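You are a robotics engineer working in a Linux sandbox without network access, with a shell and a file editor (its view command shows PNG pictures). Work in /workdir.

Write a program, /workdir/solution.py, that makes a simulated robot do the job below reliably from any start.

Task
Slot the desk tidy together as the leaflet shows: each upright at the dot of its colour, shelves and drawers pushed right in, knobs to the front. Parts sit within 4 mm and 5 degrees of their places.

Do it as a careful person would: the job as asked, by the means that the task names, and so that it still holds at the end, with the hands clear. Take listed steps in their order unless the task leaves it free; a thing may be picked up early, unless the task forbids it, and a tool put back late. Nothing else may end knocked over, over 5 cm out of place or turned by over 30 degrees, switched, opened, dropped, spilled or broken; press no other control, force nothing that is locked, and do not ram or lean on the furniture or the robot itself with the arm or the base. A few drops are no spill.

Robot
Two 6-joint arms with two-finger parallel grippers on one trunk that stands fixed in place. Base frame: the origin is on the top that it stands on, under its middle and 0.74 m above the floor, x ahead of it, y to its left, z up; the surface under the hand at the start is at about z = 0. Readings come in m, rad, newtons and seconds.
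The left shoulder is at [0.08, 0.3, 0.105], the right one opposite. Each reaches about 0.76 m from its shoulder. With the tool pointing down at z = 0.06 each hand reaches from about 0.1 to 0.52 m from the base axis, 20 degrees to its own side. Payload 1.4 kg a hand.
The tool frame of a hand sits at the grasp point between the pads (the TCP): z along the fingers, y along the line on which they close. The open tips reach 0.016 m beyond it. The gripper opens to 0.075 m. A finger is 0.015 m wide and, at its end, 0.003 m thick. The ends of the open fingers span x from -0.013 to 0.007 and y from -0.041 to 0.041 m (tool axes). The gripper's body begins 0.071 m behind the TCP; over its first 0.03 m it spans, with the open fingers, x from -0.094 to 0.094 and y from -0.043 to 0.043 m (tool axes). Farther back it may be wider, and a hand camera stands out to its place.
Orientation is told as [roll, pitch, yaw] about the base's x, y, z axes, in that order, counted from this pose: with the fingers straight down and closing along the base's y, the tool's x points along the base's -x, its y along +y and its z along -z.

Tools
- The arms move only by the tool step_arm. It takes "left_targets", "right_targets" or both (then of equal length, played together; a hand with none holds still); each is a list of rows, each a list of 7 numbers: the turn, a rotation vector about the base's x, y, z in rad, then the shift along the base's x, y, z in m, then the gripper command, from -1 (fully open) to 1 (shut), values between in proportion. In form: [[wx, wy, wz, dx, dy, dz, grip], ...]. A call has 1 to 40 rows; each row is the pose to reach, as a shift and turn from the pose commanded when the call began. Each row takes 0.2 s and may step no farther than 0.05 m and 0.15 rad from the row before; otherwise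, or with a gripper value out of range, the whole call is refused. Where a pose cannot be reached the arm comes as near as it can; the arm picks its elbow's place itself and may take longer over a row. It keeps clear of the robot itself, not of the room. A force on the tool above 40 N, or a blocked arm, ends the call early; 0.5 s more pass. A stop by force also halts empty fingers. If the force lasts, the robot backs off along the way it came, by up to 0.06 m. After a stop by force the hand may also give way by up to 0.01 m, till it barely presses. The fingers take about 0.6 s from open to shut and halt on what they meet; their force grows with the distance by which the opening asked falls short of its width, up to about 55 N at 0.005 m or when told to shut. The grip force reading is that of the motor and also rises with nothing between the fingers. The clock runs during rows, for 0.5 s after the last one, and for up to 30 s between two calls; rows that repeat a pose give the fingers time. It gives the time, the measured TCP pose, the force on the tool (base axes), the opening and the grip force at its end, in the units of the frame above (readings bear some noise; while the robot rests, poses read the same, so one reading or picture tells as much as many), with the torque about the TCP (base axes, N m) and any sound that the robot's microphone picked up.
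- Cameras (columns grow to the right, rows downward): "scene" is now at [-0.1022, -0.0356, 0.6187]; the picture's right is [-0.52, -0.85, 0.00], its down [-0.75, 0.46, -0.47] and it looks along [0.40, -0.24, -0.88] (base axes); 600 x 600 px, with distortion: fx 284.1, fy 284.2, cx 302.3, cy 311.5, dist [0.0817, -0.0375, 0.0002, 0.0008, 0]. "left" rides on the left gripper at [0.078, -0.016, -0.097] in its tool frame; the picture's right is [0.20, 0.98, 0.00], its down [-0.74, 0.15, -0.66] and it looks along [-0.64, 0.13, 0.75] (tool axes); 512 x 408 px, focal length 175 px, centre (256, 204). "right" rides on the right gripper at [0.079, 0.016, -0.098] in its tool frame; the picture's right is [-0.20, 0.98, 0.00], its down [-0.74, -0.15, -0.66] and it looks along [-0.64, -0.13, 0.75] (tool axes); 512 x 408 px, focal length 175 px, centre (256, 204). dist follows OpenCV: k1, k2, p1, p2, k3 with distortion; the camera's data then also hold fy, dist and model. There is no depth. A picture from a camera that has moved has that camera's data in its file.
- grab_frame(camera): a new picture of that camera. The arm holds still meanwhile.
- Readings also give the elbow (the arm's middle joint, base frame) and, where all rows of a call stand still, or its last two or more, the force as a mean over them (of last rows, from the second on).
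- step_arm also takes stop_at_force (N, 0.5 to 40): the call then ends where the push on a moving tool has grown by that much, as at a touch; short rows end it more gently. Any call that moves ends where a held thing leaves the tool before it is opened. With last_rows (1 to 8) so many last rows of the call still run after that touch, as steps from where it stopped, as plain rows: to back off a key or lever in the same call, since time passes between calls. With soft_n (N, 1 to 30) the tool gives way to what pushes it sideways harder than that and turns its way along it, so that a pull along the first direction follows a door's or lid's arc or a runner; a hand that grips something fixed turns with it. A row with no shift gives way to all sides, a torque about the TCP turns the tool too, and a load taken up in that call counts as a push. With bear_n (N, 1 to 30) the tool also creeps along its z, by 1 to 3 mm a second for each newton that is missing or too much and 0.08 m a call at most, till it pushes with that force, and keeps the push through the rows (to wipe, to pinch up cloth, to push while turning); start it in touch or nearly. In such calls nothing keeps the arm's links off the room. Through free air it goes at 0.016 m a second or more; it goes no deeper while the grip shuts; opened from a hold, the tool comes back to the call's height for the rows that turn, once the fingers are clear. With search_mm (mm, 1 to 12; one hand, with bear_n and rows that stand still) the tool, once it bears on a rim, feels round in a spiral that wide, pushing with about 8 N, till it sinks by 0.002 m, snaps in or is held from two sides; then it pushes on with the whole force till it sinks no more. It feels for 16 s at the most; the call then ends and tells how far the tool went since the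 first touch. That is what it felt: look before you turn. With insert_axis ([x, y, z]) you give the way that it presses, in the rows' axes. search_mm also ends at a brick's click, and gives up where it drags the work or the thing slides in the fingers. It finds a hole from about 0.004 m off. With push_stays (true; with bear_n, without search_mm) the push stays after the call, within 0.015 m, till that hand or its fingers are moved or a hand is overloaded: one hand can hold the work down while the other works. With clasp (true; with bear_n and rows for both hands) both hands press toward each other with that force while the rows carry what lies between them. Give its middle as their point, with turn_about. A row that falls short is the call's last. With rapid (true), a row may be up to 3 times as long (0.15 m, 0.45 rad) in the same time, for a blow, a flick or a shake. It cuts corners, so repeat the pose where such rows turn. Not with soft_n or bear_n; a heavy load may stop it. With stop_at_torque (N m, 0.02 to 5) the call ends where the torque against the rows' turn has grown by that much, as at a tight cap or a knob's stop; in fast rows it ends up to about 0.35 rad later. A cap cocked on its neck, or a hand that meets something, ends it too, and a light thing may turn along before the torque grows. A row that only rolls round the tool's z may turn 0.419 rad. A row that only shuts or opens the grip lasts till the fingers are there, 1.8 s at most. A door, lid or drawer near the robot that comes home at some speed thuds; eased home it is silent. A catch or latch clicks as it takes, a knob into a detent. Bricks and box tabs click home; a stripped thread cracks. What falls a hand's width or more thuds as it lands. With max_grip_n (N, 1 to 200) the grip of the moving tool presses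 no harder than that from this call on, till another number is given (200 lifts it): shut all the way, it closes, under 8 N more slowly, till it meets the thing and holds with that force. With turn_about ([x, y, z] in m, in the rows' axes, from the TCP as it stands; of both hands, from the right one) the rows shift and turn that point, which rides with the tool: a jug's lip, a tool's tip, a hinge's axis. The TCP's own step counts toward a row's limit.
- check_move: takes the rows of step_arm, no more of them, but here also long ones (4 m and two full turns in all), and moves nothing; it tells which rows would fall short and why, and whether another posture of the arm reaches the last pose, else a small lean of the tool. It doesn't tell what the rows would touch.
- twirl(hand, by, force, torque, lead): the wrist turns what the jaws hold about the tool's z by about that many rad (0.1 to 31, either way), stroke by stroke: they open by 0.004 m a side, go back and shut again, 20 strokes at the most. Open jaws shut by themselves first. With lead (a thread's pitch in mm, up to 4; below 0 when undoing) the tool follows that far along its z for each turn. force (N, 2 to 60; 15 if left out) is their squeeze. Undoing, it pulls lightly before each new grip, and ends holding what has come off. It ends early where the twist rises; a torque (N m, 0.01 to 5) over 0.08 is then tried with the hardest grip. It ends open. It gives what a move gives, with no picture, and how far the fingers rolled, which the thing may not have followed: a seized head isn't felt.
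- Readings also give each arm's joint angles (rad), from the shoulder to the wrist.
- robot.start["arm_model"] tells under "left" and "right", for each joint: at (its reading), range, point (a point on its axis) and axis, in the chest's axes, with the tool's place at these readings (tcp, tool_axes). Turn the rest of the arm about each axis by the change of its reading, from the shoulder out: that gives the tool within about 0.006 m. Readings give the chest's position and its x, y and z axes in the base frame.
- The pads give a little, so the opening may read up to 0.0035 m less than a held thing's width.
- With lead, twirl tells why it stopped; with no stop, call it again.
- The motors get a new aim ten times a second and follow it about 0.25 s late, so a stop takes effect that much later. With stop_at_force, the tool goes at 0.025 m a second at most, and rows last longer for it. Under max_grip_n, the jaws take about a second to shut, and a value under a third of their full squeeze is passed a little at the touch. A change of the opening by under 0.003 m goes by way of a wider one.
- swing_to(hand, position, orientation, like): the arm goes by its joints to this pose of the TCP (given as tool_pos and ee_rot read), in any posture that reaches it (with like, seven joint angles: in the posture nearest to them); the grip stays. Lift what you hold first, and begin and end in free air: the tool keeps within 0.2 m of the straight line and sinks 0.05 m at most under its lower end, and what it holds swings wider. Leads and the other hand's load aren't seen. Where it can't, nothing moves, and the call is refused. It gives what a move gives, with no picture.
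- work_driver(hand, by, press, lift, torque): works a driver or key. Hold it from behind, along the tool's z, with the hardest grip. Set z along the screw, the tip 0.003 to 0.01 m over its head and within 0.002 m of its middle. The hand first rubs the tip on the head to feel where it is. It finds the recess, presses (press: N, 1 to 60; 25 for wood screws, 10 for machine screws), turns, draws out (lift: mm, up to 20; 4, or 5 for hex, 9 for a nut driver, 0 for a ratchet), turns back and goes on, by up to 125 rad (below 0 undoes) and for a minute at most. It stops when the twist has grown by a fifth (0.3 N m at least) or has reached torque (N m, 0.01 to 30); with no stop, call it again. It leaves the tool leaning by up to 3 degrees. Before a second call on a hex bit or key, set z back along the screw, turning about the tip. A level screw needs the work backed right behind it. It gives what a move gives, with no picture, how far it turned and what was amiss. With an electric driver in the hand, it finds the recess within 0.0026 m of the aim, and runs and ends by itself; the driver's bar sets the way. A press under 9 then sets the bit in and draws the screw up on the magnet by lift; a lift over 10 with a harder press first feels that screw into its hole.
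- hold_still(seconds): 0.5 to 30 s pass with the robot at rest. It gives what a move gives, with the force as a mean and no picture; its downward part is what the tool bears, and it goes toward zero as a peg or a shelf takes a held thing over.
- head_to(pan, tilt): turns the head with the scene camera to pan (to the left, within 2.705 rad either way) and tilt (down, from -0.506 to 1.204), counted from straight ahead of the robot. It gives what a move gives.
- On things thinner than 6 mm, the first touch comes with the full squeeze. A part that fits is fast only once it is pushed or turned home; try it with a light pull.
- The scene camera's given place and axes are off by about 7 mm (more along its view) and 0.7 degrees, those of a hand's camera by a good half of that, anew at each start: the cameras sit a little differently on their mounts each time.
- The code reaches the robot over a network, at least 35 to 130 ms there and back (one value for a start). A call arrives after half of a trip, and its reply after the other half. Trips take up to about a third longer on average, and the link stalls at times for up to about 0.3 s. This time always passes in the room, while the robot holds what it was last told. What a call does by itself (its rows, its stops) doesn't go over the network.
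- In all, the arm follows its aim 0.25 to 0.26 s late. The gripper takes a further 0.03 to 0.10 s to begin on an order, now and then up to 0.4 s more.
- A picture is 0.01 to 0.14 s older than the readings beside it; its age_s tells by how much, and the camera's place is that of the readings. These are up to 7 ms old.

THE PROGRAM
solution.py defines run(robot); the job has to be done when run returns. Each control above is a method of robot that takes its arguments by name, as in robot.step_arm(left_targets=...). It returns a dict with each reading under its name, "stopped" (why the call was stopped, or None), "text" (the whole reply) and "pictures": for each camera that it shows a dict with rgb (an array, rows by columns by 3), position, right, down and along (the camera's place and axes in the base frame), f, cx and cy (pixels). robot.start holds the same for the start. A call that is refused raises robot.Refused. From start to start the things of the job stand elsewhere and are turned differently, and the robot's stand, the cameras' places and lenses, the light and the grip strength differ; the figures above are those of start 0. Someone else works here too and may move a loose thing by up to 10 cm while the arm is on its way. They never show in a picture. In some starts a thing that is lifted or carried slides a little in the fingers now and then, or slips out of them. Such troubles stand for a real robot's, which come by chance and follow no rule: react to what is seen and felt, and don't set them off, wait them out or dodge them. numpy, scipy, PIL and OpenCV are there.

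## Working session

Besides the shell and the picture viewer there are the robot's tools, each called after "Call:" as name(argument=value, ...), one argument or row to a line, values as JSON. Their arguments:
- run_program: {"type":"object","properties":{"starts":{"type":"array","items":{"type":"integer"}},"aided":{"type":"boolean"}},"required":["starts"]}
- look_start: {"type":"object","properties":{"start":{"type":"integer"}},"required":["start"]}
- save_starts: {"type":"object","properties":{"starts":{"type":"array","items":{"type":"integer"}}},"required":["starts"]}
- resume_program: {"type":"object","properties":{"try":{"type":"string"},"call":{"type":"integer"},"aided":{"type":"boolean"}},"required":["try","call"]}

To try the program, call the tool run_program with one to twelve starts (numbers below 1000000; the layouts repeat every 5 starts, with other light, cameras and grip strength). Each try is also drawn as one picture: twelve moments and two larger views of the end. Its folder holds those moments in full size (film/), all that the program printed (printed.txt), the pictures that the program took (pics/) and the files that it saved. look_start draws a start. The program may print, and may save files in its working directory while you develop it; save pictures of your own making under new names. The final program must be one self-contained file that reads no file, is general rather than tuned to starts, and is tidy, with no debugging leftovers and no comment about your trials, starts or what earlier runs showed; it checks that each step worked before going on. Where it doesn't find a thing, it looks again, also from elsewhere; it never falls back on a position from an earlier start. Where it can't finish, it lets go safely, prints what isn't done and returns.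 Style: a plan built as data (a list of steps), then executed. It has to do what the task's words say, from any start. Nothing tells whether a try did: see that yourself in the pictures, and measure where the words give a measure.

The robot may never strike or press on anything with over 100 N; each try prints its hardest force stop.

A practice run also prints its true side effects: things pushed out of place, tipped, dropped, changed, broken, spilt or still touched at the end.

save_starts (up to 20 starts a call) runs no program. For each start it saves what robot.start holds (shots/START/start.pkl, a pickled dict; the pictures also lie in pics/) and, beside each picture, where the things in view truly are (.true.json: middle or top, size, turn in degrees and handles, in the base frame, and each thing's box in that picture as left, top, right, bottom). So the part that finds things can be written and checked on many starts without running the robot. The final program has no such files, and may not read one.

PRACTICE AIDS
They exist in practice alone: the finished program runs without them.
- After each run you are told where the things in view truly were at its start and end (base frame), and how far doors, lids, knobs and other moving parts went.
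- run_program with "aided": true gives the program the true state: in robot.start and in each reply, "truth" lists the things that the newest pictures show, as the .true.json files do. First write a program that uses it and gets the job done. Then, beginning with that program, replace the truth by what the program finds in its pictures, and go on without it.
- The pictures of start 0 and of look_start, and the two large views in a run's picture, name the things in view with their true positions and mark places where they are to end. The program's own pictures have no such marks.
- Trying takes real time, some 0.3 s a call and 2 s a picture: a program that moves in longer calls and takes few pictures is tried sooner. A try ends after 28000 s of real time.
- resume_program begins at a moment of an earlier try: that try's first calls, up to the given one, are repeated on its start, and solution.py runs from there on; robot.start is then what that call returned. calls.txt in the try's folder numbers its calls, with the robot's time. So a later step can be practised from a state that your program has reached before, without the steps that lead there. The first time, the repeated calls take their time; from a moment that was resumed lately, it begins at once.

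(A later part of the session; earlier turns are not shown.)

```bash
cd /workdir; cat src/f_room.py; sed -n 1,110p src/g_arm.py
```

```text
# ---------------------------------------------------------------- the things on the table, and ways round them

class Ground:
    """The carrier of a part that lies as it fell."""

    pose = np.eye(4)


class Thing:
    """Something that stands on the table, sits in another thing, is held by an arm or lies on the Ground.

    seat is its pose in its carrier, or as the last picture showed it; place is the best guess from all
    pictures of where it stands on the table.
    """

    def __init__(self, name, shape):
        self.name, self.shape = name, shape
        self.carrier, self.seat, self.place = None, None, None

    def put(self, carrier, seat):
        self.carrier, self.seat = carrier, seat
        self.place = flattened(seat) if carrier is None else None

    def correct(self, amounts):
        if self.place is not None:
            self.put(None, screw(self.twists @ amounts) @ self.place)

    @property
    def twists(self):
        return freedom(self.place, (1, 1, 0), (0, 0, 1))

    @property
    def pose(self):
        return self.seat if self.carrier is None else self.carrier.pose @ self.seat

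    @property
    def root(self):
        return self.carrier.root if isinstance(self.carrier, Thing) else self

    @property
    def middle(self):
        return apply(self.pose, self.shape.middle)

    @property
    def corners(self):
        return apply(self.pose, self.shape.hull.corners)

    @property
    def body(self):
        return self.shape, self.pose

    @property
    def obstacle(self):
        return self.shape.hull, self.pose


def rod(first, last, radius):
    """A hull round a straight stretch."""
    ball = np.r_[np.eye(3), -np.eye(3), grid(*[(-0.6, 0.6)] * 3)] * radius
    return Hull(np.r_[first + ball, last + ball])


LINK_RADIUS, CAMERA_RADIUS, FAR = 0.045, 0.022, 0.04
CAMERA_STALK = np.array([-0.02, 0, -0.13])
TRUNK = [rod(0 * Z, 0.04 * Z, 0.06), rod(0.04 * Z, np.array([-0.12, 0, 0.6]), 0.04)]
WALL = Hull(grid((0.72, 0.9), (-1.5, 1.5), (0, 1.5)))
UNSEEN = Hull(grid((0.15, 0.55), (-1, 1), (0, 0.15)))
LEAFLET_PROFILE = ((0.505, 0), (0.6, 0.27), (0.8, 0.27), (0.8, 0))


def leaflet_zone(right, left):
    """The room that the leaflet would take along a stretch of the table's back."""
    return Hull(np.array([(x, y, z) for x, z in LEAFLET_PROFILE for y in (right, left)]))


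def leaflet_zones(view):
    """The zones at the table's back where a picture does not show bare wood."""
    ys = np.arange(-1, 1, 0.02)
    wood = view.likeness_at(grid(np.arange(0.55, 0.68, 0.02), ys, [0.0]), view.blind)[:, PAINT_INDEX["table"]]
    covered = np.sort(wood.reshape(-1, len(ys)), axis=0)[-2] < 0.5
    ends = np.flatnonzero(np.diff(np.r_[0, covered, 0])).reshape(-1, 2)
    return [leaflet_zone(ys[first] - 0.05, ys[last - 1] + 0.05) for first, last in ends]


@cache
def gripper_hulls(opening_mm):
    return [Hull(lump) for lump in gripper_lumps(opening_mm * MM)]


@cache
def gripper_skin(opening_mm):
    """Points all over the fingers and the gripper's body, in the tool's frame."""
    return np.concatenate([hull.dots((7 if hull.bounds[0, 2] > -0.07 else 16) * MM)
                           for hull in gripper_hulls(opening_mm)])


def gaps_to(obstacles, points, radius=0):
    """For each of some (hull, pose) pairs: the least distance to each row of points with their radii."""
    gaps, radius = np.full((len(obstacles), len(points)), FAR), np.broadcast_to(radius, points.shape[1])
    by_axis = np.ascontiguousarray(np.moveaxis(points, -1, 0), np.float32)
    reach = (radius + FAR).astype(np.float32)
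    for least, (hull, pose) in zip(gaps, obstacles):
        corners, inside = apply(pose, hull.corners).astype(np.float32), True
        for values, low, high in zip(by_axis, corners.min(0), corners.max(0)):
            inside = inside & (values > low - reach) & (values < high + reach)
        row, point = np.nonzero(inside)
        if len(row):
            np.minimum.at(least, row, hull.distance(apply(inverse(pose), points[row, point])) - radius[point])
    return gaps


class Sweep:
    """How near an arm, with its fingers at some opening and its load, comes to the table and some obstacles."""

    def __init__(self, arm, obstacles, opening, load=()):
        self.link, self.obstacles = arm.link, obstacles
        skin = [gripper_skin(round(opening / MM))] + [apply(seat, shape.hull.dots(12 * MM)) for shape, seat in load]
        self.skin = np.concatenate(skin + [np.linspace(arm.mount[:3, 3], CAMERA_STALK, 4)])
        self.radius = np.r_[np.zeros(len(self.skin) - 4), [CAMERA_RADIUS] * 4, [LINK_RADIUS] * 13]

    def gaps(self, joints):
        """The distances to each obstacle, the arm's own column and the table (rows), for rows of joint angles."""
        pose, places = self.link.unfold(joints)
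        steps = np.linspace(0, 1, 6)[:, None]
        points = np.concatenate([apply_each(pose, self.skin),
                                 places[:, :1] + steps[1:] * (places[:, 1:2] - places[:, :1]),
                                 places[:, 1:2] + steps * (places[:, 2:3] - places[:, 1:2]),
                                 places[:, 3:], (places[:, 2:3] + places[:, 3:]) / 2], axis=1)
        own = gaps_to([self.link.column], points[:, :len(self.skin)], self.radius[:len(self.skin)])
        table = (points[..., 2] - self.radius).min(1) + 2 * MM
        return np.vstack([gaps_to(self.obstacles, points, self.radius), own, table])

    def exits(self, joints):
        """Joint angles on straight lines out from a pose: up, and along the gap between the fingers."""
        pose = self.link.pose(joints)
        along = cross(pose[:3, 1], Z)
        poses = [shift(*far * (ahead * along + up * Z)) @ pose @ spin(y=far * lean)
                 for ahead, up in ((0, 1), (1, 0.1), (-1, 0.1), (0.7, 0.7), (-0.7, 0.7))
                 for far in (0.04, 0.1) for lean in (-3, 0, 3)]
        joints = self.link.joints(np.array(poses))
        return joints[leeway(joints) > 0]


class Route:
    """A search for a way through joint space that keeps a margin, or less from what is near at its ends."""

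    def __init__(self, sweep, first, last, margin):
        self.sweep, self.ends, self.margin = sweep, np.array([first, last]), margin
        gaps = sweep.gaps(self.ends)
        self.end_margins = np.minimum(gaps - 3 * MM, gaps / 2)[:, None]
        self.random = np.random.default_rng(0)

    def is_free(self, joints):
        margins = self.end_margins + 0.08 * norm((joints[:, None] - self.ends) * JOINT_LEVER)
        return np.all(self.sweep.gaps(joints) >= np.minimum(margins.min(-1), self.margin), axis=0)

    def joins(self, first, last):
        line = np.linspace(first, last, 2 + int(np.abs(last - first) @ JOINT_LEVER / 0.02))
        return (len(line) <= 8 or self.is_free(line[2::5]).all()) and self.is_free(line).all()

    def grow(self, tree):
        """Adds free branches to a tree, which is a list of ways from its root."""
        tips, count = np.array([way[-1] for way in tree]), 24
        chosen = self.random.integers(len(tree))
        line = self.ends[0] + self.random.uniform(0, 1, (count, 1)) * (self.ends[1] - self.ends[0])
        aims = np.r_[line + self.random.normal((0, -0.3, -0.2, -0.2, 0, 0), (0.4, 0.4, 0.4, 0.6, 0.3, 0.4), (count, 6)),
                     self.sweep.exits(tips[chosen])[::1 if len(tree) == 1 else 2]]
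        parents = norm((aims[:, None] - tips) * JOINT_LEVER).argmin(1)
        parents[count:] = chosen
        steps = np.clip(aims, JOINT_RANGE[0] + 0.04, JOINT_RANGE[1] - 0.04) - tips[parents]
        steps *= np.minimum(1, 0.2 / (np.abs(steps) @ JOINT_LEVER + 1e-9))[:, None]
        lines = tips[parents, None] + np.linspace(0.1, 1, 10)[:, None] * steps[:, None]
        reached = self.is_free(lines.reshape(-1, 6)).reshape(-1, 10).cumprod(1).sum(1)
        grown = [tree[parent] + [line[free - 1]] for parent, line, free in zip(parents, lines, reached) if free > 2]
        tree += grown
        return grown

    def shortened(self, way):
        for _ in range(3):
            points = [*np.linspace(way[:-1], way[1:], 3, endpoint=False, axis=1).reshape(-1, 6), way[-1]]
            way, here = [points[0]], 0
            while here < len(points) - 1:
                farther = range(len(points) - 1, here + 1, -1)
                here = next((k for k in farther if self.joins(points[here], points[k])), here + 1)
                way.append(points[here])
            way = way[::-1]
        return way[::-1]

    def corners(self, rounds):
        """The corners of a free way, or None."""
        if self.joins(*self.ends):
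            return self.ends
        trees = [[[end]] for end in self.ends]
        for side in islice(cycle((0, 1)), rounds):
            grown, others = self.grow(trees[side]), trees[1 - side]
            tips = np.array([way[-1] for way in others])
            for near in [grown[index] for index in self.random.permutation(len(grown))[:8]]:
                far = others[np.argmin(norm((tips - near[-1]) * JOINT_LEVER) + self.random.uniform(0, 0.15, len(tips)))]
                if self.joins(near[-1], far[-1]):
                    return self.shortened((near + far[::-1])[::1 - 2 * side])
        debug("route failed", self.margin, self.end_margins.min(0), [len(tree) for tree in trees], *self.ends)
        return None


# ---------------------------------------------------------------- moving an arm

WIDEST, BLOCKED = 0.075, 0.01


class Trouble(Exception):
    """A step cannot go on as it was meant to."""


class Blocked(Trouble):
    """An arm has met something that does not give way."""


class Arm:
    """One arm, steered by its joints. told is the linkage as the robot takes it, link as the pictures teach it.

    aim is the command, less the arm's sag. way tells in which direction each joint last moved, and
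    shunned lists postures that did not work.
    """

    def __init__(self, robot, hand):
        self.robot, self.hand = robot, hand
        self.told, self.link = Linkage(hand), Linkage(hand)
        self.take(robot.start)
        self.aim, self.way = self.joints, np.zeros(6)
        self.width, self.shunned = self.opening, np.empty((0, 6))
        self.given_mount = inverse(self.pose) @ View(robot.start["pictures"][hand]).read
        self.mount, self.calibrated = self.given_mount, False

    def take(self, reply):
        rotation = Rotation.from_euler("xyz", reply[self.hand + "_ee_rot"]).as_matrix() @ TOOL_DOWN
        self.joints = self.told.joints(frame(rotation, reply[self.hand + "_tool_pos"]))
        self.opening = reply[self.hand + "_opening"]
        self.force = np.array(reply[self.hand + "_contact_force"])
        self.reply = reply

    @property
    def pose(self):
        return self.link.pose(self.joints)

    @property
    def camera(self):
        return self.pose @ self.mount

    @property
    def twists(self):
        return self.link.corrections(self.joints)

    @property
    def give(self):
        """Twists for how far the camera may be bent away from its pose in free air."""
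        return np.c_[freedom(self.camera, 0.7, 0.1), self.link.twists(self.joints) * 0.2 * DEG]

    def correct(self, amounts):
        self.link.correct(amounts)

    def shun(self, joints):
        self.shunned = np.vstack([self.shunned, joints])

    def send(self, commands):
        """Plays rows of joint angles; tells whether they all ran."""
        commands = list(np.clip(commands, JOINT_RANGE[0] + 0.005, JOINT_RANGE[1] - 0.005))
        while commands:
            rows = [self.aim]
            while commands and len(rows) <= 40:
                step = pose_twist(inverse(self.told.pose(rows[-1])) @ self.told.pose(commands[0]))
                size = max(norm(step[:3]) / 0.042, norm(step[3:]) / 0.13)
                rows.append(commands.pop(0) if size <= 1 else rows[-1] + (commands[0] - rows[-1]) / np.ceil(size))
            start, *poses = self.told.pose(np.array(rows))
            grip = np.clip(1 - 2 * self.width / WIDEST, -1, 1)
            targets = [[*turn_vector(pose @ inverse(start)), *(pose - start)[:3, 3], grip] for pose in poses]
            try:
                self.take(self.robot.step_arm(**{self.hand + "_targets": np.array(targets).tolist()}))
            except self.robot.Refused as refusal:
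                raise Trouble(f"the {self.hand} arm refuses a move") from refusal
            self.aim = rows[-1]
            trace(self)
            if self.reply["stopped"] or "out of reach" in self.reply["text"]:
                self.shun(self.aim)
                self.aim, self.way = self.joints, np.zeros(6)
            if self.reply["stopped"]:
                return False
        return True

    def follow(self, path):
        """Goes along rows of joint angles, leading each joint by what its friction swallows."""
        commands, before = [], self.joints
        for joints in path:
            onward = (joints - before) * self.way > 0
            moving = onward | (np.abs(joints - before) > 1.2e-3)
            self.way = np.where(moving, np.sign(joints - before), self.way)
            before = np.where(moving, joints, before)
            commands.append(joints + self.way * self.link.friction(joints))
        return self.send(commands + commands[-1:])

    def move(self, path):
        """Follows a path through free air, and learns the sag from where the joints come to rest."""
        if not self.follow(path):
            raise Blocked(f"the {self.hand} arm was stopped on its way")
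        self.aim = np.where(self.way != 0, self.joints + self.way * self.link.friction(self.joints), self.aim)

    def solve(self, poses):
        joints = self.link.joints(np.array(poses))
        if leeway(joints).min() < -0.08:
            raise Trouble(f"the {self.hand} arm cannot reach there")
        return joints

    def straight(self, pose, step=0.008):
        """Joint angles along the straight line to a pose."""
        start = self.pose
```

```bash
cd /workdir; cat src/m_tuck.py
```

```text
# ---------------------------------------------------------------- fitting a part

class Tuck:
    """Works the held part into its slot, tilted so that one corner goes in first and finds the walls.

    The state tells where that corner is from its place at the mouth (u across, v along, w inward; mm), how the
    part is turned about it (degrees), and how it pushes (N). u and v count toward the walls at that corner.
    """

    def __init__(self, bench, step, corner, offset):
        self.bench, self.hold, self.step, self.kind = bench, bench.hold, step, step.kind
        self.signs = np.array([*corner, 1])
        self.turn_signs = np.array([corner[1], -corner[0], -corner[0] * corner[1]]) * DEG
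        self.corner = at(*np.multiply(self.kind.half, corner))
        self.state = dict(u=-self.kind.inset[0], v=offset * corner[1] - self.kind.inset[1], w=-self.kind.run_up,
                          skew=self.kind.tilt[1], tilt=self.kind.tilt[0], yaw=0, push_u=0, push_v=0, push_w=0)

    @property
    def mouth(self):
        return self.bench.base.pose @ self.step.mouth @ self.corner

    @property
    def measured(self):
        twist = pose_twist(inverse(self.mouth) @ self.hold.part.pose @ self.kind.end @ self.corner)
        return np.r_[twist[:3] * self.signs / MM, twist[3:] / self.turn_signs]

    @property
    def depth(self):
        return self.step.depth_of(inverse(self.bench.base.pose) @ self.hold.part.pose)

    def is_astray(self, slack=0):
        """Whether the leading corner is so far aside that it cannot be in the slot."""
        u, v, w = self.measured[:3]
        return abs(u) > 4.5 + slack or (abs(v) > 6.5 + slack and w > 9)

    def tool(self, values):
        pose = twist_pose(np.r_[values[:3] * self.signs * MM, values[3:6] * self.turn_signs])
        return self.mouth @ pose @ inverse(self.hold.part.seat @ self.kind.end @ self.corner)

    def values(self, **changes):
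        return np.array(list({**self.state, **changes}.values()), float)

    def look(self, play):
        """Finds the base and the held part in a new picture; tells whether the base showed."""
        view = self.bench.sight(self.hold.arm, self.bench.base, play)
        check_grip(self.hold)
        if view:
            refit_held(self.bench, self.hold, view)
        return bool(view)

    def approach(self):
        """Brings the part near its slot, following the base if that has been moved."""
        for _ in range(3):
            expected = self.bench.base.pose
            near = self.values(v=self.state["v"] + self.kind.stand_off, w=self.state["w"] - 12)
            self.bench.reach(self.hold.arm, self.tool(near))
            if not self.look(1):
                break
            if apart(expected, self.bench.base.pose) < 0.03:
                return
        raise Trouble("the base is not under the hand")

    def hover(self):
        arm, lead = self.hold.arm, self.hold.part.seat @ self.kind.end @ self.corner
        for back in (4, 0):
            pose = arm.link.eased(self.tool(self.values(w=self.state["w"] - back)), -0.03)
            if arm.settle(pose, lead[:3, 3], (1 + back / 2) * MM) > BLOCKED:
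                raise Blocked(f"the {arm.hand} arm does not get to the slot")
            if not self.look(1):
                raise Trouble("the base does not show under the hand")
        arm.settle(self.tool(self.values()), lead[:3, 3])
        peek(self, "hover", 1)

    def anchor(self, axes):
        """Takes the corner's place along some axes to be where it is."""
        self.state.update({axis: value for axis, value in zip("uvw", self.measured) if axis in axes})

    def go(self, rows, at_corner=True, wiggle=(0, 0, 0, 0, 0, 0), **changes):
        """Goes to a changed state in some rows, pushing at the corner or at the middle of the end."""
        path = np.linspace(self.values(), self.values(**changes), rows + 1)
        path[:, :6] += np.sin(np.outer(np.linspace(0, 2 * np.pi, rows + 1), (1, 2, 1, 1, 2, 1))) * wiggle
        self.state.update(changes)
        point = self.hold.part.seat @ self.kind.end @ (self.corner if at_corner else np.eye(4))
        self.hold.arm.press([self.tool(values) for values in path], point[:3, 3],
                            (path[:, 6:] * self.signs) @ self.mouth[:3, :3].T)

    def lifting(self, push_u, push_v):
        """By how many newtons a sideways push at the corner takes it off the mouth, the joints being soft."""
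        arm, point = self.hold.arm, (self.hold.part.seat @ self.kind.end @ self.corner)[:3, 3]
        levers = (self.mouth[:3, :3] * self.signs).T @ arm.link.levers(arm.joints, point)
        giving = levers / STIFFNESS @ levers[2]
        return max(-giving[:2] @ (push_u, push_v) / giving[2], 0)

    def straddle(self):
        """Shakes a notched part down over what it has to straddle; tells whether it went."""
        self.go(2, w=-self.kind.straddle - 2)
        for _ in range(2):
            self.go(12, wiggle=(0, 2, 0, 0, 0, 0), w=self.state["w"] + 4)
            peek(self, "shake")
        self.go(4, w=-2)
        peek(self, "gate")
        return self.measured[2] > -5.5

    def catch(self):
        """Slides the leading corner over the mouth until it meets the slot's side; tells whether it sank in."""
        kind = self.kind
        if kind.backing:
            self.go(4, v=self.state["v"] - kind.backing)
        if kind.straddle and not self.straddle():
            return False
        self.go(2 + int(-self.state["w"] / 2), w=kind.touch[0])
        peek(self, "touch")
        self.go(2, push_w=kind.touch[1])
        for _ in range(2):
            if (short := kind.touch[0] - self.measured[2]) > 3:
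                self.go(3, w=self.state["w"] + short - 1.5)
                peek(self, "lower")
        self.go(8, u=0.5, v=0 if kind.weigh else self.state["v"], push_u=1.5, push_v=kind.weigh,
                push_w=kind.touch[1] + self.lifting(1.5, kind.weigh) * (kind.touch[1] > 0))
        peek(self, "slide")
        if self.is_astray(4.5 if kind.straddle else 2):
            return False
        self.anchor("uvw" if kind.weigh else "uw")
        self.go(6, tilt=1.5, w=self.state["w"] + 4, push_u=0.5, push_v=kind.weigh / 2, push_w=kind.force)
        peek(self, "untilt")
        for _ in range(2):
            if self.measured[2] < 6:
                self.anchor("w")
                self.go(8, wiggle=(0, not kind.tilt[1], 0, 0, 0.5, kind.wiggle), w=self.state["w"] + 4)
                peek(self, "sink")
        return self.measured[2] > 2.5

    def sweep(self):
        """Takes the far corner off the rim and lets the leading one slide to the slot's end."""
        self.anchor("uvw")
        self.go(3, w=max(self.state["w"] - 2.5, 3), skew=self.kind.tilt[1], push_u=0.3, push_w=0)
        peek(self, "lift")
        self.go(8, wiggle=(0, 0, 0, 0, 0, self.kind.wiggle / 2), v=max(self.state["v"], 0) + 1, push_v=1.0)
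        peek(self, "sweep")

    def work_in(self):
        """Pushes the part on as deep as it is to be held, rocking it where it sticks."""
        kind, goal, stalls = self.kind, self.hold.depth, 0
        while stalls < 3:
            before = self.depth
            self.anchor("uvw")
            w = min(self.state["w"] + max(3.5, 0.3 * self.state["w"]), goal + 2)
            skew = kind.tilt[1] * np.interp(w, (4.5, 8, 14), (1, 0.55, 0))
            rock = np.array((0, 0.5 * (skew == 0), 0, 0.3, 0.4, kind.wiggle)) * (0.7 + 0.5 * stalls)
            self.go(8, False, rock, w=w, skew=skew, tilt=0, push_u=0, push_v=0.8 * (skew > 0),
                    push_w=kind.force * (1 + 0.5 * stalls))
            peek(self, "work in")
            if self.depth > goal - 1 or self.is_astray(1.5):
                return
            stalls = stalls + 1 if self.depth < before + 1 else 0

    def enter(self):
        """Tells whether the part went in, and shows in its slot deep enough to be let go."""
        if not self.catch():
            return False
        for _ in range(2):
            if self.kind.tilt[1] and not self.kind.weigh and self.depth < 10:
                self.sweep()
            self.work_in()
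            self.look(3)
            peek(self, "check", 0)
            if self.is_astray() or self.measured[2] < 2.5:
                break
            if self.depth > self.kind.least_hold - 3.5:
                return True
        return False

    def back_out(self):
        arm, way = self.hold.arm, max(self.measured[2], 0) + self.kind.run_up + 4
        arm.relax()
        arm.glide(arm.link.eased(shift(*self.mouth[:3, 2] * -way * MM) @ arm.pose, -0.03), 0.003)
        self.bench.doubt.widen(self.bench.base, (2, 2, 0.7))


def tuck_in(bench, step):
    """Brings the held part to its slot and in, trying other corners as needed, and lets it go."""
    kind, hold = step.kind, bench.hold
    seats = np.array([step.seat(-kind.run_up - 4, corner) for corner in kind.corners])
    rooms = hand_room(hold.arm, bench.base.pose @ seats @ inverse(hold.part.seat))
    corners = [corner for corner, room in zip(kind.corners, rooms) if room > -0.02]
    tucks = [Tuck(bench, step, *choice) for choice in zip(cycle(corners or kind.corners), kind.offsets)]
    tucks[0].approach()
    while tucks:
        tuck = tucks.pop(0)
        debug("== tuck", hold.part.name, 7 - len(tucks), tuck.signs)
        try:
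            tuck.hover()
            if tuck.enter():
                break
        except Blocked:
            debug("tuck blocked", sys.exc_info()[1])
            tucks, hold.depth = [], 0
        except Trouble:
            debug("tuck trouble", sys.exc_info()[1])
            check_grip(hold)
        tuck.back_out()
    else:
        hold.arm.shun(hold.arm.link.joints(bench.base.pose @ step.seat(0) @ hold.grip.pose))
        raise Trouble(f"the {hold.part.name} does not go in")
    bench.fitted[step] = hold.part
    release(bench, bench.base, step.seat(min(tuck.depth, kind.depth)))


def depth_in_picture(bench, view, step):
    """The share that is found of those edges of a fitted part that tell its depth, and the depth that suits best."""
    kind, part, base, found = step.kind, bench.fitted[step], bench.base.pose, [(0.0, 0.0)]
    others = [thing.body for thing in bench.known() if thing is not part]
    onward = shift(*(inverse(view.pose) @ base @ step.mouth)[:3, 2] * MM)
    for start in np.arange(kind.depth, kind.least_hold - 14, -5):
        pose = base @ step.seat(start)
        twists = freedom(pose @ kind.end, (0.5, 0.5, 2), (0.8, 0.8, 0.4))
        fit = Fit(view, [(part.shape, pose)], twists, others, 4, ShadedOutline)
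        if fit.count:
            telling = fit.outline.weight * np.minimum(np.abs(fit.outline.travel(onward)) / 0.35, 1)
            depth = step.depth_of(inverse(base) @ fit.motion @ pose)
            likelihood = np.interp(abs(depth - step.depth_of(part.seat)), (3, 5, 10, 16), (0.04, 0, 0, -0.1))
            found.append((fit.match @ telling / (telling.sum() + 2) + likelihood, depth))
    keep("depth", view, [(part.shape, base @ step.home)], others)
    debug("seen", part.name, "believed", round(step.depth_of(part.seat) - kind.depth, 1), [(round(q, 2), round(d - kind.depth, 1)) for q, d in sorted(found)[:-5:-1]])
    return max(found)


def measure_depth(bench, step, first_view):
    """Looks from the front how deep a fitted part sits, from several places if need be."""
    kind, part = step.kind, bench.fitted[step]
    front = bench.viewpoints(apply(part.pose, np.multiply(kind.push_at, MM)), 0, heading(bench.base.pose) + np.pi / 2,
                             15 if kind.slides_level else 40)
    for arm, pose in islice(cycle(islice(front, 3)), first_view, first_view + 3):
        bench.reach(arm, pose)
        view = bench.sight(arm, bench.base)
        quality, depth = depth_in_picture(bench, view, step) if view else (0, 0)
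        if quality > 0.33:
            part.seat = step.seat(min(depth, kind.depth))
            return depth
    raise Trouble(f"the {part.name} does not show in the tidy")


def push_on(bench, step, goal, force):
    """Pushes a fitted part toward a depth with shaking fingertips, if they can get at it; gives the depth reached."""
    kind, part, base = step.kind, bench.fitted[step], bench.base
    start = step.depth_of(part.seat)
    arm, tool = next(fingertip_pushes(bench, step, part, start, SCANT), (None, None))
    if arm is None:
        return start
    tips = inverse(kind.end) @ tool @ at(z=16)

    def reached():
        return (apply(inverse(base.pose @ step.mouth) @ arm.pose, 16 * MM * Z) - tips[:3, 3])[2] / MM

    arm.set_fingers(0)
    bench.reach(arm, base.pose @ step.seat(start - 12) @ tool)
    bench.sight(arm, base)
    arm.settle(base.pose @ step.seat(start - 5) @ tool, tolerance=1.3 * MM)
    mouth, phase, stalls = base.pose @ step.mouth, np.linspace(0, 2 * np.pi, 9), 0
    while stalls < 2 and (depth := reached()) < goal + 0.5:
        shake = (0.6 + stalls) * np.c_[np.sin(2 * phase), np.sin(phase)]
        places = np.c_[shake, np.linspace(depth, min(depth + 9, goal), 9)]
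        arm.press([mouth @ at(*place) @ tips @ at(z=-16) for place in places], 16 * MM * Z, [mouth[:3, 2] * force] * 9)
        stalls = stalls + 1 if reached() < depth + 2 else 0
        peek_push(bench, arm, step, reached())
    part.seat = step.seat(np.clip(reached(), start, kind.depth))
    bench.doubt.widen(base, (2, 2, 0.7))
    bench.sight(arm, base, 3)
    depth = reached()
    debug("pushed", part.name, round(start - kind.depth, 1), round(depth - kind.depth, 1), arm.force)
    arm.relax()
    arm.glide(arm.link.eased(base.pose @ step.seat(depth - 20) @ tool), 0.005)
    return depth


def push_home(bench, step):
    """Makes sure that a fitted part is right in, pushing harder as needed.

    Each time that the fingertips get all the way, a picture that shows the part a little short counts for less.
    """
    kind, slack = step.kind, 1.8
    for turn_number, (beyond, force) in enumerate(((-0.5, 0.3), (1, 0.6), (2, 1), (3, 1.5), (4, 2))):
        if measure_depth(bench, step, turn_number) > kind.depth - slack:
            return
        if push_on(bench, step, kind.depth + beyond, force * kind.force) > kind.depth - 1.5:
            slack += 5
    raise Trouble(f"the {bench.fitted[step].name} does not go right in")


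def fit_part(bench, step):
    bench.glance()
    if step not in bench.fitted:
        if bench.hold is None or not bench.hold.depth:
            fetch(bench, step)
        tuck_in(bench, step)
    push_home(bench, step)
    bench.stand_back()


def check_slides(bench, step):
    """Sees that no shelf or drawer has crept out again."""
    for done in FITTINGS:
        if done.kind.slides_level:
            push_home(bench, done)


def right_board(bench, step):
    """Presses the back board's top to the uprights: it leans once the top shelf has been pushed against it."""
    kind, top_shelf = step.kind, [done for done in FITTINGS if done.kind is SHELF][-1]
    board = bench.fitted[step] = bench.things["back board"]
    for turn_number in range(3):
        board.seat = step.seat(kind.depth - 4)
        push_on(bench, step, kind.depth + turn_number, kind.force / 2)
        board.seat = step.home
        if measure_depth(bench, top_shelf, turn_number) < SHELF.depth + 2.7:
            return bench.stand_back()
    raise Trouble("the back board stays leaning")
```

```bash
cd /workdir; grep -E "base pose|carry|rehearsal" runs/030_start{135,150,90,145,165}/debug.txt | cut -c1-220; awk '/STEP 7/{f=1} f' runs/030_start135/debug.txt | grep -vE "learn|candidate|travel|refit|offsets|find " | cut -c1-190 | head -90
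```

```text
runs/030_start135/debug.txt:  93.2 base pose [ 310.   -370.87   -0.     -0.     -0.   -165.  ] 0.012 [0.22 0.23 0.23 0.25 0.19 0.22 0.21 0.25 0.16 0.13 0.25 0.14 0.07]
runs/030_start135/debug.txt:  93.2 rehearsal fails push in the mint drawer [ 310.   -370.87   -0.     -0.     -0.   -165.  ]
runs/030_start135/debug.txt:  93.2 base pose [310.   214.13  -0.     0.     0.   -30.  ] 0.013 [0.15 0.15 0.21 0.22 0.22 0.21 0.19 0.15 0.25 0.22 0.16 0.25 0.16]
runs/030_start135/debug.txt:  93.2 carry right 0.04 [295.   169.13  -0.     0.     0.   -15.  ]
runs/030_start135/debug.txt: 146.0 base pose [310.   215.68  -0.     0.     0.   -30.  ] 0.014 [0.15 0.15 0.21 0.22 0.22 0.21 0.19 0.14 0.25 0.22 0.15 0.25 0.16]
runs/030_start135/debug.txt: 146.0 carry left 0.25 [310.   215.68  -0.     0.     0.   -30.  ]
runs/030_start150/debug.txt: 128.7 base pose [ 325.   -380.31   -0.     -0.     -0.   -157.5 ] 0.01 [0.22 0.23 0.23 0.25 0.25 0.22 0.22 0.25 0.18 0.16 0.25 0.19 0.16]
runs/030_start150/debug.txt: 128.7 carry right 0.22 [ 325.   -380.31   -0.     -0.     -0.   -157.5 ]
runs/030_start150/debug.txt: 148.5 base pose [ 325.   -380.33   -0.     -0.     -0.   -157.5 ] 0.01 [0.22 0.23 0.23 0.25 0.24 0.22 0.22 0.25 0.17 0.16 0.25 0.18 0.14]
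runs/030_start150/debug.txt: 148.5 carry right 0.2 [ 325.   -380.33   -0.     -0.     -0.   -157.5 ]
runs/030_start90/debug.txt:  61.4 base pose [ 325.   -371.33   -0.     -0.     -0.   -172.5 ] 0.012 [0.22 0.23 0.24 0.25 0.21 0.23 0.24 0.23 0.23 0.18 0.25 0.07 0.12]
runs/030_start90/debug.txt:  61.4 carry right 0.19 [ 325.   -371.33   -0.     -0.     -0.   -172.5 ]
runs/030_start145/debug.txt: 270.4 base pose [ 325.   -371.42   -0.     -0.     -0.   -172.5 ] 0.011 [0.22 0.23 0.24 0.25 0.21 0.23 0.25 0.25 0.23 0.18 0.25 0.09 0.12]
runs/030_start145/debug.txt: 270.4 carry right 0.19 [ 325.   -371.42   -0.     -0.     -0.   -172.5 ]
runs/030_start165/debug.txt: 116.1 base pose [ 325.   -367.61   -0.     -0.     -0.   -172.5 ] 0.014 [0.22 0.23 0.23 0.25 0.23 0.23 0.24 0.23 0.23 0.18 0.25 0.06 0.12]
runs/030_start165/debug.txt: 116.1 carry right 0.17 [ 325.   -367.61   -0.     -0.     -0.   -172.5 ]
 683.1 STEP 7 slot the panda rail over the uprights 
 683.1 locate pink drawer 0.0 [0. 0. 0. 0. 0. 0.]
 683.1 locate mint drawer 0.0 [0. 0. 0. 0. 0. 0.]
 683.1 zones [array([-1.05, -0.85]), array([-0.65, -0.13]), array([0.33, 1.03])]
 683.1 hold slot the panda rail over the uprights panda rail left 10 14
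 697.0   settle [ 2.59  1.4  -2.27  6.79  0.7   2.57] [-1. -1.  1. -1. -1. -1.] 1.77
 698.0   settle [-1.77 -0.45  1.41 -2.45  2.33  0.74] [ 1.  1. -1.  1. -1.  1.] 1.28
 702.2 gripped panda rail [-2.34 -0.72 -1.18  0.21 -0.15  0.45] 0.0051
 705.0   settle [  0.32  -2.78   5.01 -11.52  -1.98   4.4 ] [-1. -1. -1.  1. -1. -1.] 1.29
 705.0   held panda rail 0.7 153 [-0.35  0.19 -0.86 -0.65  0.02 -0.04]
 705.0   held panda rail 0.82 149 [-1.81  0.12 -1.65 -0.34  0.05 -0.09]
 713.0   held panda rail 0.8 149 [-2.35  0.1  -1.86 -0.28  0.16  0.07]
 713.0   held panda rail 0.8 147 [-2.82  0.01 -1.81 -0.16  0.14  0.07]
 713.0 == tuck panda rail 0 [1 1 1]
 714.4   settle [ 0.2  -1.52  1.14 -6.25  1.18  4.65] [-1. -1.  1. -1. -1. -1.] 1.68
 714.4   held panda rail 0.8 148 [-2.33  0.09 -1.86 -0.29  0.16  0.07]
 714.4   held panda rail 0.8 146 [-2.68 -0.   -1.83 -0.18  0.15  0.06]
 715.8   settle [-0.41  0.3   5.   -5.68 -0.71  0.72] [-1. -1.  1. -1. -1. -1.] 1.2
 716.8   settle [ 0.62 -1.06  0.75 -0.44  0.09  1.46] [-1. -1.  1. -1. -1. -1.] 0.29
 716.8   held panda rail 0.81 148 [-2.33  0.11 -1.87 -0.31  0.17  0.09]
 716.8   held panda rail 0.81 146 [-2.67 -0.02 -1.84 -0.14  0.16  0.09]
 718.0   settle [ 2.87  4.51 -7.45  6.05 -2.71 -0.61] [-1. -1.  1.  1. -1. -1.] 1.91
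 719.0   settle [-2.05  0.5  -4.2   6.79 -2.65 -0.56] [ 1.  1. -1.  1. -1. -1.] 0.91
 720.1   settle [ 2.83 -4.42  2.84  0.43  1.76  3.34] [-1.  1. -1.  1. -1. -1.] 1.21
 721.1   settle [ 0.29  2.85  2.85 -5.58  2.81 -4.66] [ 1. -1.  1.  1.  1.  1.] 1.84
 721.1   > hover    [ -4.16  -0.71 -21.24  -0.04   8.3    0.04] F [ 1.7  1.7 -0.9] seen 
 725.5   > shake    [ -2.84   0.61 -12.38   0.09   8.09   0.21] F [-0.3 -0.4  0.6] seen 
 728.8   > shake    [-2.75  0.7  -5.6   0.57  8.04  0.15] F [-1.3 -0.5  2.1] seen 
 730.3   > gate     [-1.67  0.38 -2.84  0.09  7.96  0.4 ] F [ 1.1  1.1 -2.1] seen 
 731.7   > touch    [-1.42  0.93 -0.59 -0.12  7.84  0.41] F [ 0.7  1.2 -1.6] seen 
 735.3   > slide    [ 3.91 -0.2   2.2   0.09  8.14  1.02] F [-2.1  0.1 -4.6] seen 
 737.3   > untilt   [ 1.65  0.45  1.2  -0.51  2.36  0.31] F [-0.6  0.2 -6.7] seen 
 739.7   > sink     [ 3.63  1.41  2.28 -0.23  2.16  0.37] F [ 0.2 -0.2 -5.7] seen 
 742.1   > sink     [ 2.9   1.48  2.67 -0.28  2.05  0.15] F [-0.3 -0.2 -5.7] seen 
 744.5   > work in  [ 0.25  2.27  2.78 -0.28  0.63 -0.18] F [ 0.5  0.1 -3.9] seen 
 746.9   > work in  [-0.26  2.94  3.83 -0.31  0.21 -0.08] F [ 0.7 -0.8 -2.1] seen 
 749.3   > work in  [-0.15  4.14  3.77 -0.35 -0.28  0.06] F [ 0.1 -1.8 -2.6] seen 
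 751.7   > work in  [-0.17  5.21  4.8  -0.21 -0.07  0.01] F [ 0.2 -1.4 -1.4] seen 
 754.1   > work in  [-0.65  3.94  8.88  0.08 -0.01 -0.02] F [-0.2 -1.2 -1.4] seen 
 756.5   > work in  [-0.17  5.57  7.67 -0.47 -0.4  -0.04] F [ 0.9 -0.8 -2.5] seen 
 758.9   > work in  [-0.34  8.01  8.29 -0.52 -0.25 -0.46] F [ 0.6 -2.2  0.2] seen 
 761.3   > work in  [-0.34  9.6   8.38 -0.47 -0.4  -0.27] F [ 0.5 -2.5 -0.5] seen 
 761.3 locate base 0.1 [366.23  94.11   2.14  -0.21  -0.54 -88.64]
 761.3   held panda rail 0.36 93 [-1.64  0.31 -0.97  0.08  0.31 -0.11]
 761.3   held panda rail 0.36 65 [-0.89  0.12  2.98 -0.12  3.46  0.35]
 761.3   held panda rail 0.59 65 [-1.6   0.13 -0.04 -0.16  5.23  0.1 ]
 761.3   > check    [ 1.83  6.42 13.97  4.26 -0.46  0.35] F [ 0.5 -2.5 -0.5] seen 
 765.9   > work in  [ 1.94 10.16  6.26 -1.22 -0.32 -0.1 ] F [-0.  -2.9 -1.4] seen 
 768.3   > work in  [ 2.26 11.25  5.98 -0.8  -0.19  0.  ] F [-1.2 -3.5 -1.8] seen 
 770.7   > work in  [ 1.82 11.24  6.13 -0.35  0.19  0.06] F [-0.1 -3.9 -1.2] seen 
 773.1   > work in  [ 1.78 11.46  7.18 -0.26 -0.07 -0.01] F [-0.2 -4.9 -2.6] seen 
 773.1 locate base 0.05 [465.69 232.09  -0.    -0.02   0.01  -7.46]
 773.1   held panda rail 0.33 49 [-1.7   0.2   0.31 -0.3   5.26  0.13]
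 773.1   held panda rail 0.23 74 [-0.32  0.17 -2.7   0.09  1.17  0.06]
 773.1   held panda rail 0.16 92 [ 0.69 -0.07 -1.39  0.05 -9.22  0.46]
 773.1   > check    [ 1.46 12.26  5.35 -0.38 -0.4   0.11] F [-0.2 -4.9 -2.6] seen 
 778.7 == tuck panda rail 1 [-1 -1  1]
 780.3   settle [ 5.07  2.33 -1.25 -0.48 10.57  2.71] [ 1. -1.  1.  1.  1. -1.] 0.76
 780.3   held panda rail 0.42 122 [-1.21  0.26  0.78  0.16  5.55 -0.13]
 780.3   held panda rail 0.3 128 [-0.88  0.43 -3.97  0.28  2.45 -0.25]
 780.3   held panda rail 0.2 163 [ -1.24   0.38 -11.46   0.48  -2.59  -0.09]
 781.7   settle [-1.    1.63  3.46  0.88 -3.91  1.21] [-1. -1.  1. -1.  1.  1.] 1.66
 782.7   settle [-1.74 -1.79  2.66  5.21 -1.08 -4.78] [-1.  1.  1. -1. -1.  1.] 1.78
 783.7   settle [-3.47  6.07 -2.24  4.69 -1.63  0.19] [-1. -1.  1.  1. -1. -1.] 1.07
 784.7   settle [-0.71 -8.2   6.08  6.12  1.14  1.42] [-1.  1. -1.  1. -1. -1.] 2.88
 784.7 locate base 0.14 [414.28 239.41   1.64  -0.78  -0.21 -31.3 ]
 784.7   held panda rail 0.46 111 [-1.73 -0.4   0.8   0.03  5.71  0.5 ]
 784.7   held panda rail 0.33 125 [-1.66  0.25 -0.4   0.28  3.07 -0.25]
 784.7   held panda rail 0.2 163 [ -1.62   0.42 -13.62   0.4   -1.82  -0.08]
 787.7   settle [-5.31  4.75 -0.75  1.27 -7.54 -2.25] [-1. -1.  1.  1. -1. -1.] 0.79
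 787.7   > hover    [ -2.49  -1.91 -20.6    0.2    8.2    0.15] F [-1.1 -1.9 -2.8] seen 
 792.1   > shake    [ -4.1   -5.16 -15.7    1.51   8.39  -0.44] F [-1.  -1.  -2.7] seen 
 795.3   > shake    [ -5.11  -6.68 -12.75   2.22   8.7   -0.59] F [ 0.2 -1.3 -2.2] seen 
 796.9   > gate     [-5.44 -8.85 -9.9   2.97  8.98 -0.62] F [-0.7  0.3 -3.5] seen 
 800.3 == tuck panda rail 2 [ 1 -1  1]
 802.7   settle [-0.26  7.3  -2.44  3.74 -8.69 -2.64] [-1.  1. -1.  1. -1.  1.] 1.35
 802.7   held panda rail 0.44 124 [-1.97  0.33 -1.43  0.06  5.2  -0.17]
 802.7   held panda rail 0.33 124 [ 0.75 -0.11 -1.65  0.08  1.86  0.11]
 802.7   held panda rail 0.19 152 [ 0.58 -0.1  -1.88 -0.3  -8.38  0.37]
 804.1   settle [13.46 -4.95  1.93 -1.73 22.21  8.01] [ 1.  1.  1. -1.  1.  1.] 1.36
 805.1   settle [-3.05  2.53  0.19  5.68 -4.59 -5.75] [ 1. -1.  1. -1.  1.  1.] 1.23
 806.1   settle [-5.64  3.48 -1.87  3.99 -9.37 -2.83] [-1.  1.  1.  1. -1. -1.] 0.76
 806.1   held panda rail 0.42 113 [-1.39 -0.21  0.54 -0.2   5.43  0.29]
 806.1   held panda rail 0.44 125 [-2.52  0.23 -0.83  0.2   3.48 -0.23]
 806.1   held panda rail 0.25 127 [-0.59 -0.36  2.21 -0.07 21.4   0.16]
 807.5   settle [ -0.26  -2.15  10.5   -0.9  -10.29   3.47] [-1. -1.  1. -1. -1. -1.] 3.55
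 808.5   settle [-0.56 -1.45  3.83  9.32 -1.62 -1.27] [-1. -1.  1. -1. -1.  1.] 2.88
 809.5   settle [-1.83  9.35 -6.63 14.48 -1.22 -1.59] [-1. -1.  1.  1. -1. -1.] 1.96
 810.5   settle [ 2.27 -1.97 -0.5  14.01  6.07  0.52] [-1.  1. -1.  1. -1. -1.] 2.8
 810.5   > hover    [ -1.62  -0.37 -20.6    0.65   7.78   0.21] F [-1.4  0.8  0.8] seen 
```

```bash
cd /workdir; awk '/STEP 7/{f=1} f' runs/030_start135/debug.txt | grep -vE "learn|candidate|travel|refit|offsets|find |settle|held panda" | cut -c1-150 | sed -n '44,200p' | grep -E "hold|gripped|==|TROUBLE|check|gate|locate" | head -90; grep -n "7[0-9][0-9]\.[0-9]" runs/030_start135/calls.txt | grep grab | head -20
```

```text
 823.2 == tuck panda rail 3 [-1  1  1]
 826.9 locate base 0.1 [425.09 226.1   -0.74  -0.    -0.28 -18.88]
 846.5   > gate     [ -3.95   6.31 -20.13  -3.24   8.8   -0.2 ] F [ 0.5  0.1 -3.3] seen 
 849.9 == tuck panda rail 4 [1 1 1]
 871.1   > gate     [ -3.01   3.66 -21.38  -3.04   6.73  -0.66] F [ 0.8 -1.2 -4.8] seen 
 874.5 == tuck panda rail 5 [-1 -1  1]
 881.2 locate base 0.14 [453.07 273.75  -1.11   0.09  -0.23  20.01]
 894.1   > gate     [ -4.05  -9.62 -10.27   2.76   8.69  -0.22] F [-0.6 -0.5 -3.1] seen 
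 897.5 == tuck panda rail 6 [ 1 -1  1]
 915.8   > gate     [ -0.69  -7.09 -10.52   3.02   6.54   0.72] F [ 1.   0.3 -3.6] seen 
 919.2 == tuck panda rail 7 [-1  1  1]
 925.9 locate base 0.24 [431.37 284.82   0.86  -0.09   0.27  32.26]
 940.7   > gate     [ -4.82   4.98 -20.23  -2.85   9.11  -0.11] F [ 0.6 -0.  -4.1] seen 
 944.1 TROUBLE the panda rail does not go in
 949.6 locate pink drawer 0.0 [0. 0. 0. 0. 0. 0.]
 949.6 locate mint drawer 0.0 [0. 0. 0. 0. 0. 0.]
 956.7 == tuck panda rail 0 [1 1 1]
 976.1   > gate     [ -1.92   7.05 -20.64  -3.12   6.36  -0.89] F [ 0.3 -0.4 -5. ] seen 
 979.7 == tuck panda rail 1 [-1 -1  1]
 986.3 locate base 0.12 [373.72 202.18   1.98   0.66  -0.34  41.87]
 998.1   > gate     [ -4.17  -9.45 -10.22   2.81   9.02   0.02] F [ 0.3 -0.1 -3.8] seen 
1001.7 == tuck panda rail 2 [ 1 -1  1]
1020.1   > gate     [ -0.76  -5.22 -10.28   2.86   6.83   1.27] F [-0.1 -0.1 -4.9] seen 
1023.7 == tuck panda rail 3 [-1  1  1]
1027.4 locate base 0.16 [452.24 272.73  -1.01   0.16  -0.26  19.55]
1039.2   > gate     [ -3.33   6.24 -19.36  -2.81   8.67   0.14] F [-0.4 -0.1 -2.9] seen 
1042.6 == tuck panda rail 4 [1 1 1]
1061.9   > gate     [ -1.75   2.12 -20.15  -3.03   6.75  -0.51] F [ 0.2  0.7 -3.5] seen 
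1065.5 == tuck panda rail 5 [-1 -1  1]
1072.0 locate base 0.22 [434.75 272.55   2.11  -0.08   0.34   8.17]
1085.0   > gate     [ -5.7  -10.06 -10.27   2.72   9.08  -0.15] F [ 0.1  0.2 -2.3] seen 
1088.6 == tuck panda rail 6 [ 1 -1  1]
1108.8   > gate     [ -0.03  -8.3  -10.12   2.93   6.24   1.13] F [ 0.4  0.3 -4.3] seen 
1112.2 == tuck panda rail 7 [-1  1  1]
1129.3   > gate     [ -4.27   6.17 -19.27  -2.87   8.9    0.21] F [-0.9 -0.2 -3.9] seen 
1132.9 TROUBLE the panda rail does not go in
1138.1 locate pink drawer 0.0 [0. 0. 0. 0. 0. 0.]
1138.1 locate mint drawer 0.0 [0. 0. 0. 0. 0. 0.]
1144.9 == tuck panda rail 0 [1 1 1]
1164.1   > gate     [ -1.13   5.4  -20.05  -2.76   6.49  -0.51] F [ 0.4  0.5 -3.7] seen 
1167.5 == tuck panda rail 1 [-1 -1  1]
1184.4   > gate     [-5.12 -8.6  -9.22  2.93  8.73  0.37] F [-0.6 -0.7 -3.2] seen 
1187.9 == tuck panda rail 2 [ 1 -1  1]
1202.1   > gate     [ 1.68 -5.62 -9.45  2.78  6.12  0.56] F [ 0.5 -0.7 -3.6] seen 
1205.7 == tuck panda rail 3 [-1  1  1]
1223.6   > gate     [ -4.6    7.04 -19.31  -2.94   8.75  -0.15] F [-0.2  0.6 -3.7] seen 
1227.2 == tuck panda rail 4 [1 1 1]
1247.5   > gate     [ -2.38   1.67 -19.3   -2.49   6.84  -0.54] F [ 1.5  0.4 -4. ] seen 
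1251.1 == tuck panda rail 5 [-1 -1  1]
1253.3 locate base 0.14 [435.87 258.43   1.1    0.23  -0.05 -20.45]
1256.2 locate base 0.28 [443.41 281.78   0.29   0.09  -0.13  31.64]
1268.8   > gate     [ -4.69  -9.75 -10.15   2.49   8.64  -0.35] F [-0.9 -1.1 -2.8] seen 
1272.2 == tuck panda rail 6 [ 1 -1  1]
1290.7   > gate     [-0.04 -7.75 -9.83  2.87  6.46  0.83] F [ 1.2  0.2 -2.5] seen 
1294.1 == tuck panda rail 7 [-1  1  1]
1312.3   > gate     [ -2.41   5.36 -19.    -2.75   8.72   0.17] F [-1.4  0.2 -2.7] seen 
1315.9 TROUBLE the panda rail does not go in
1321.1 locate pink drawer 0.0 [0. 0. 0. 0. 0. 0.]
1321.1 locate mint drawer 0.0 [0. 0. 0. 0. 0. 0.]
1328.3 == tuck panda rail 0 [1 1 1]
1345.5   > gate     [ -0.67   6.41 -19.81  -2.8    6.49  -0.53] F [-0.2 -0.5 -2.5] seen 
1348.9 == tuck panda rail 1 [-1 -1  1]
1354.6 locate base 0.17 [454.63 271.76  -0.64   0.1   -0.18  18.72]
1369.6   > gate     [ -4.94  -9.39 -10.06   2.63   8.67  -0.26] F [-0.7 -0.2 -2.7] seen 
1373.0 == tuck panda rail 2 [ 1 -1  1]
1388.3   > gate     [ 1.54 -4.84 -9.42  2.65  6.47  0.63] F [ 1.6 -0.2 -2.4] seen 
1391.9 == tuck panda rail 3 [-1  1  1]
1408.0   > gate     [ -3.8    6.27 -18.71  -2.87   8.93   0.05] F [-0.9  1.2 -3.6] seen 
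1411.6 == tuck panda rail 4 [1 1 1]
1428.1   > gate     [  0.28   3.16 -19.47  -2.76   6.41  -0.4 ] F [ 0.3 -0.2 -3.5] seen 
1431.7 == tuck panda rail 5 [-1 -1  1]
1435.2 locate base 0.16 [421.96 273.27   0.2   -0.07   0.08   2.21]
1448.4   > gate     [-2.56 -5.49 -5.65  0.88  7.91 -0.52] F [ 0.3 -0.5 -2. ] seen 
308:308 705.1 s grab_frame
310:310 713.0 s grab_frame
312:312 714.6 s grab_frame
315:315 716.9 s grab_frame
338:338 761.4 s grab_frame
343:343 773.2 s grab_frame
347:347 780.4 s grab_frame
352:352 784.8 s grab_frame
```

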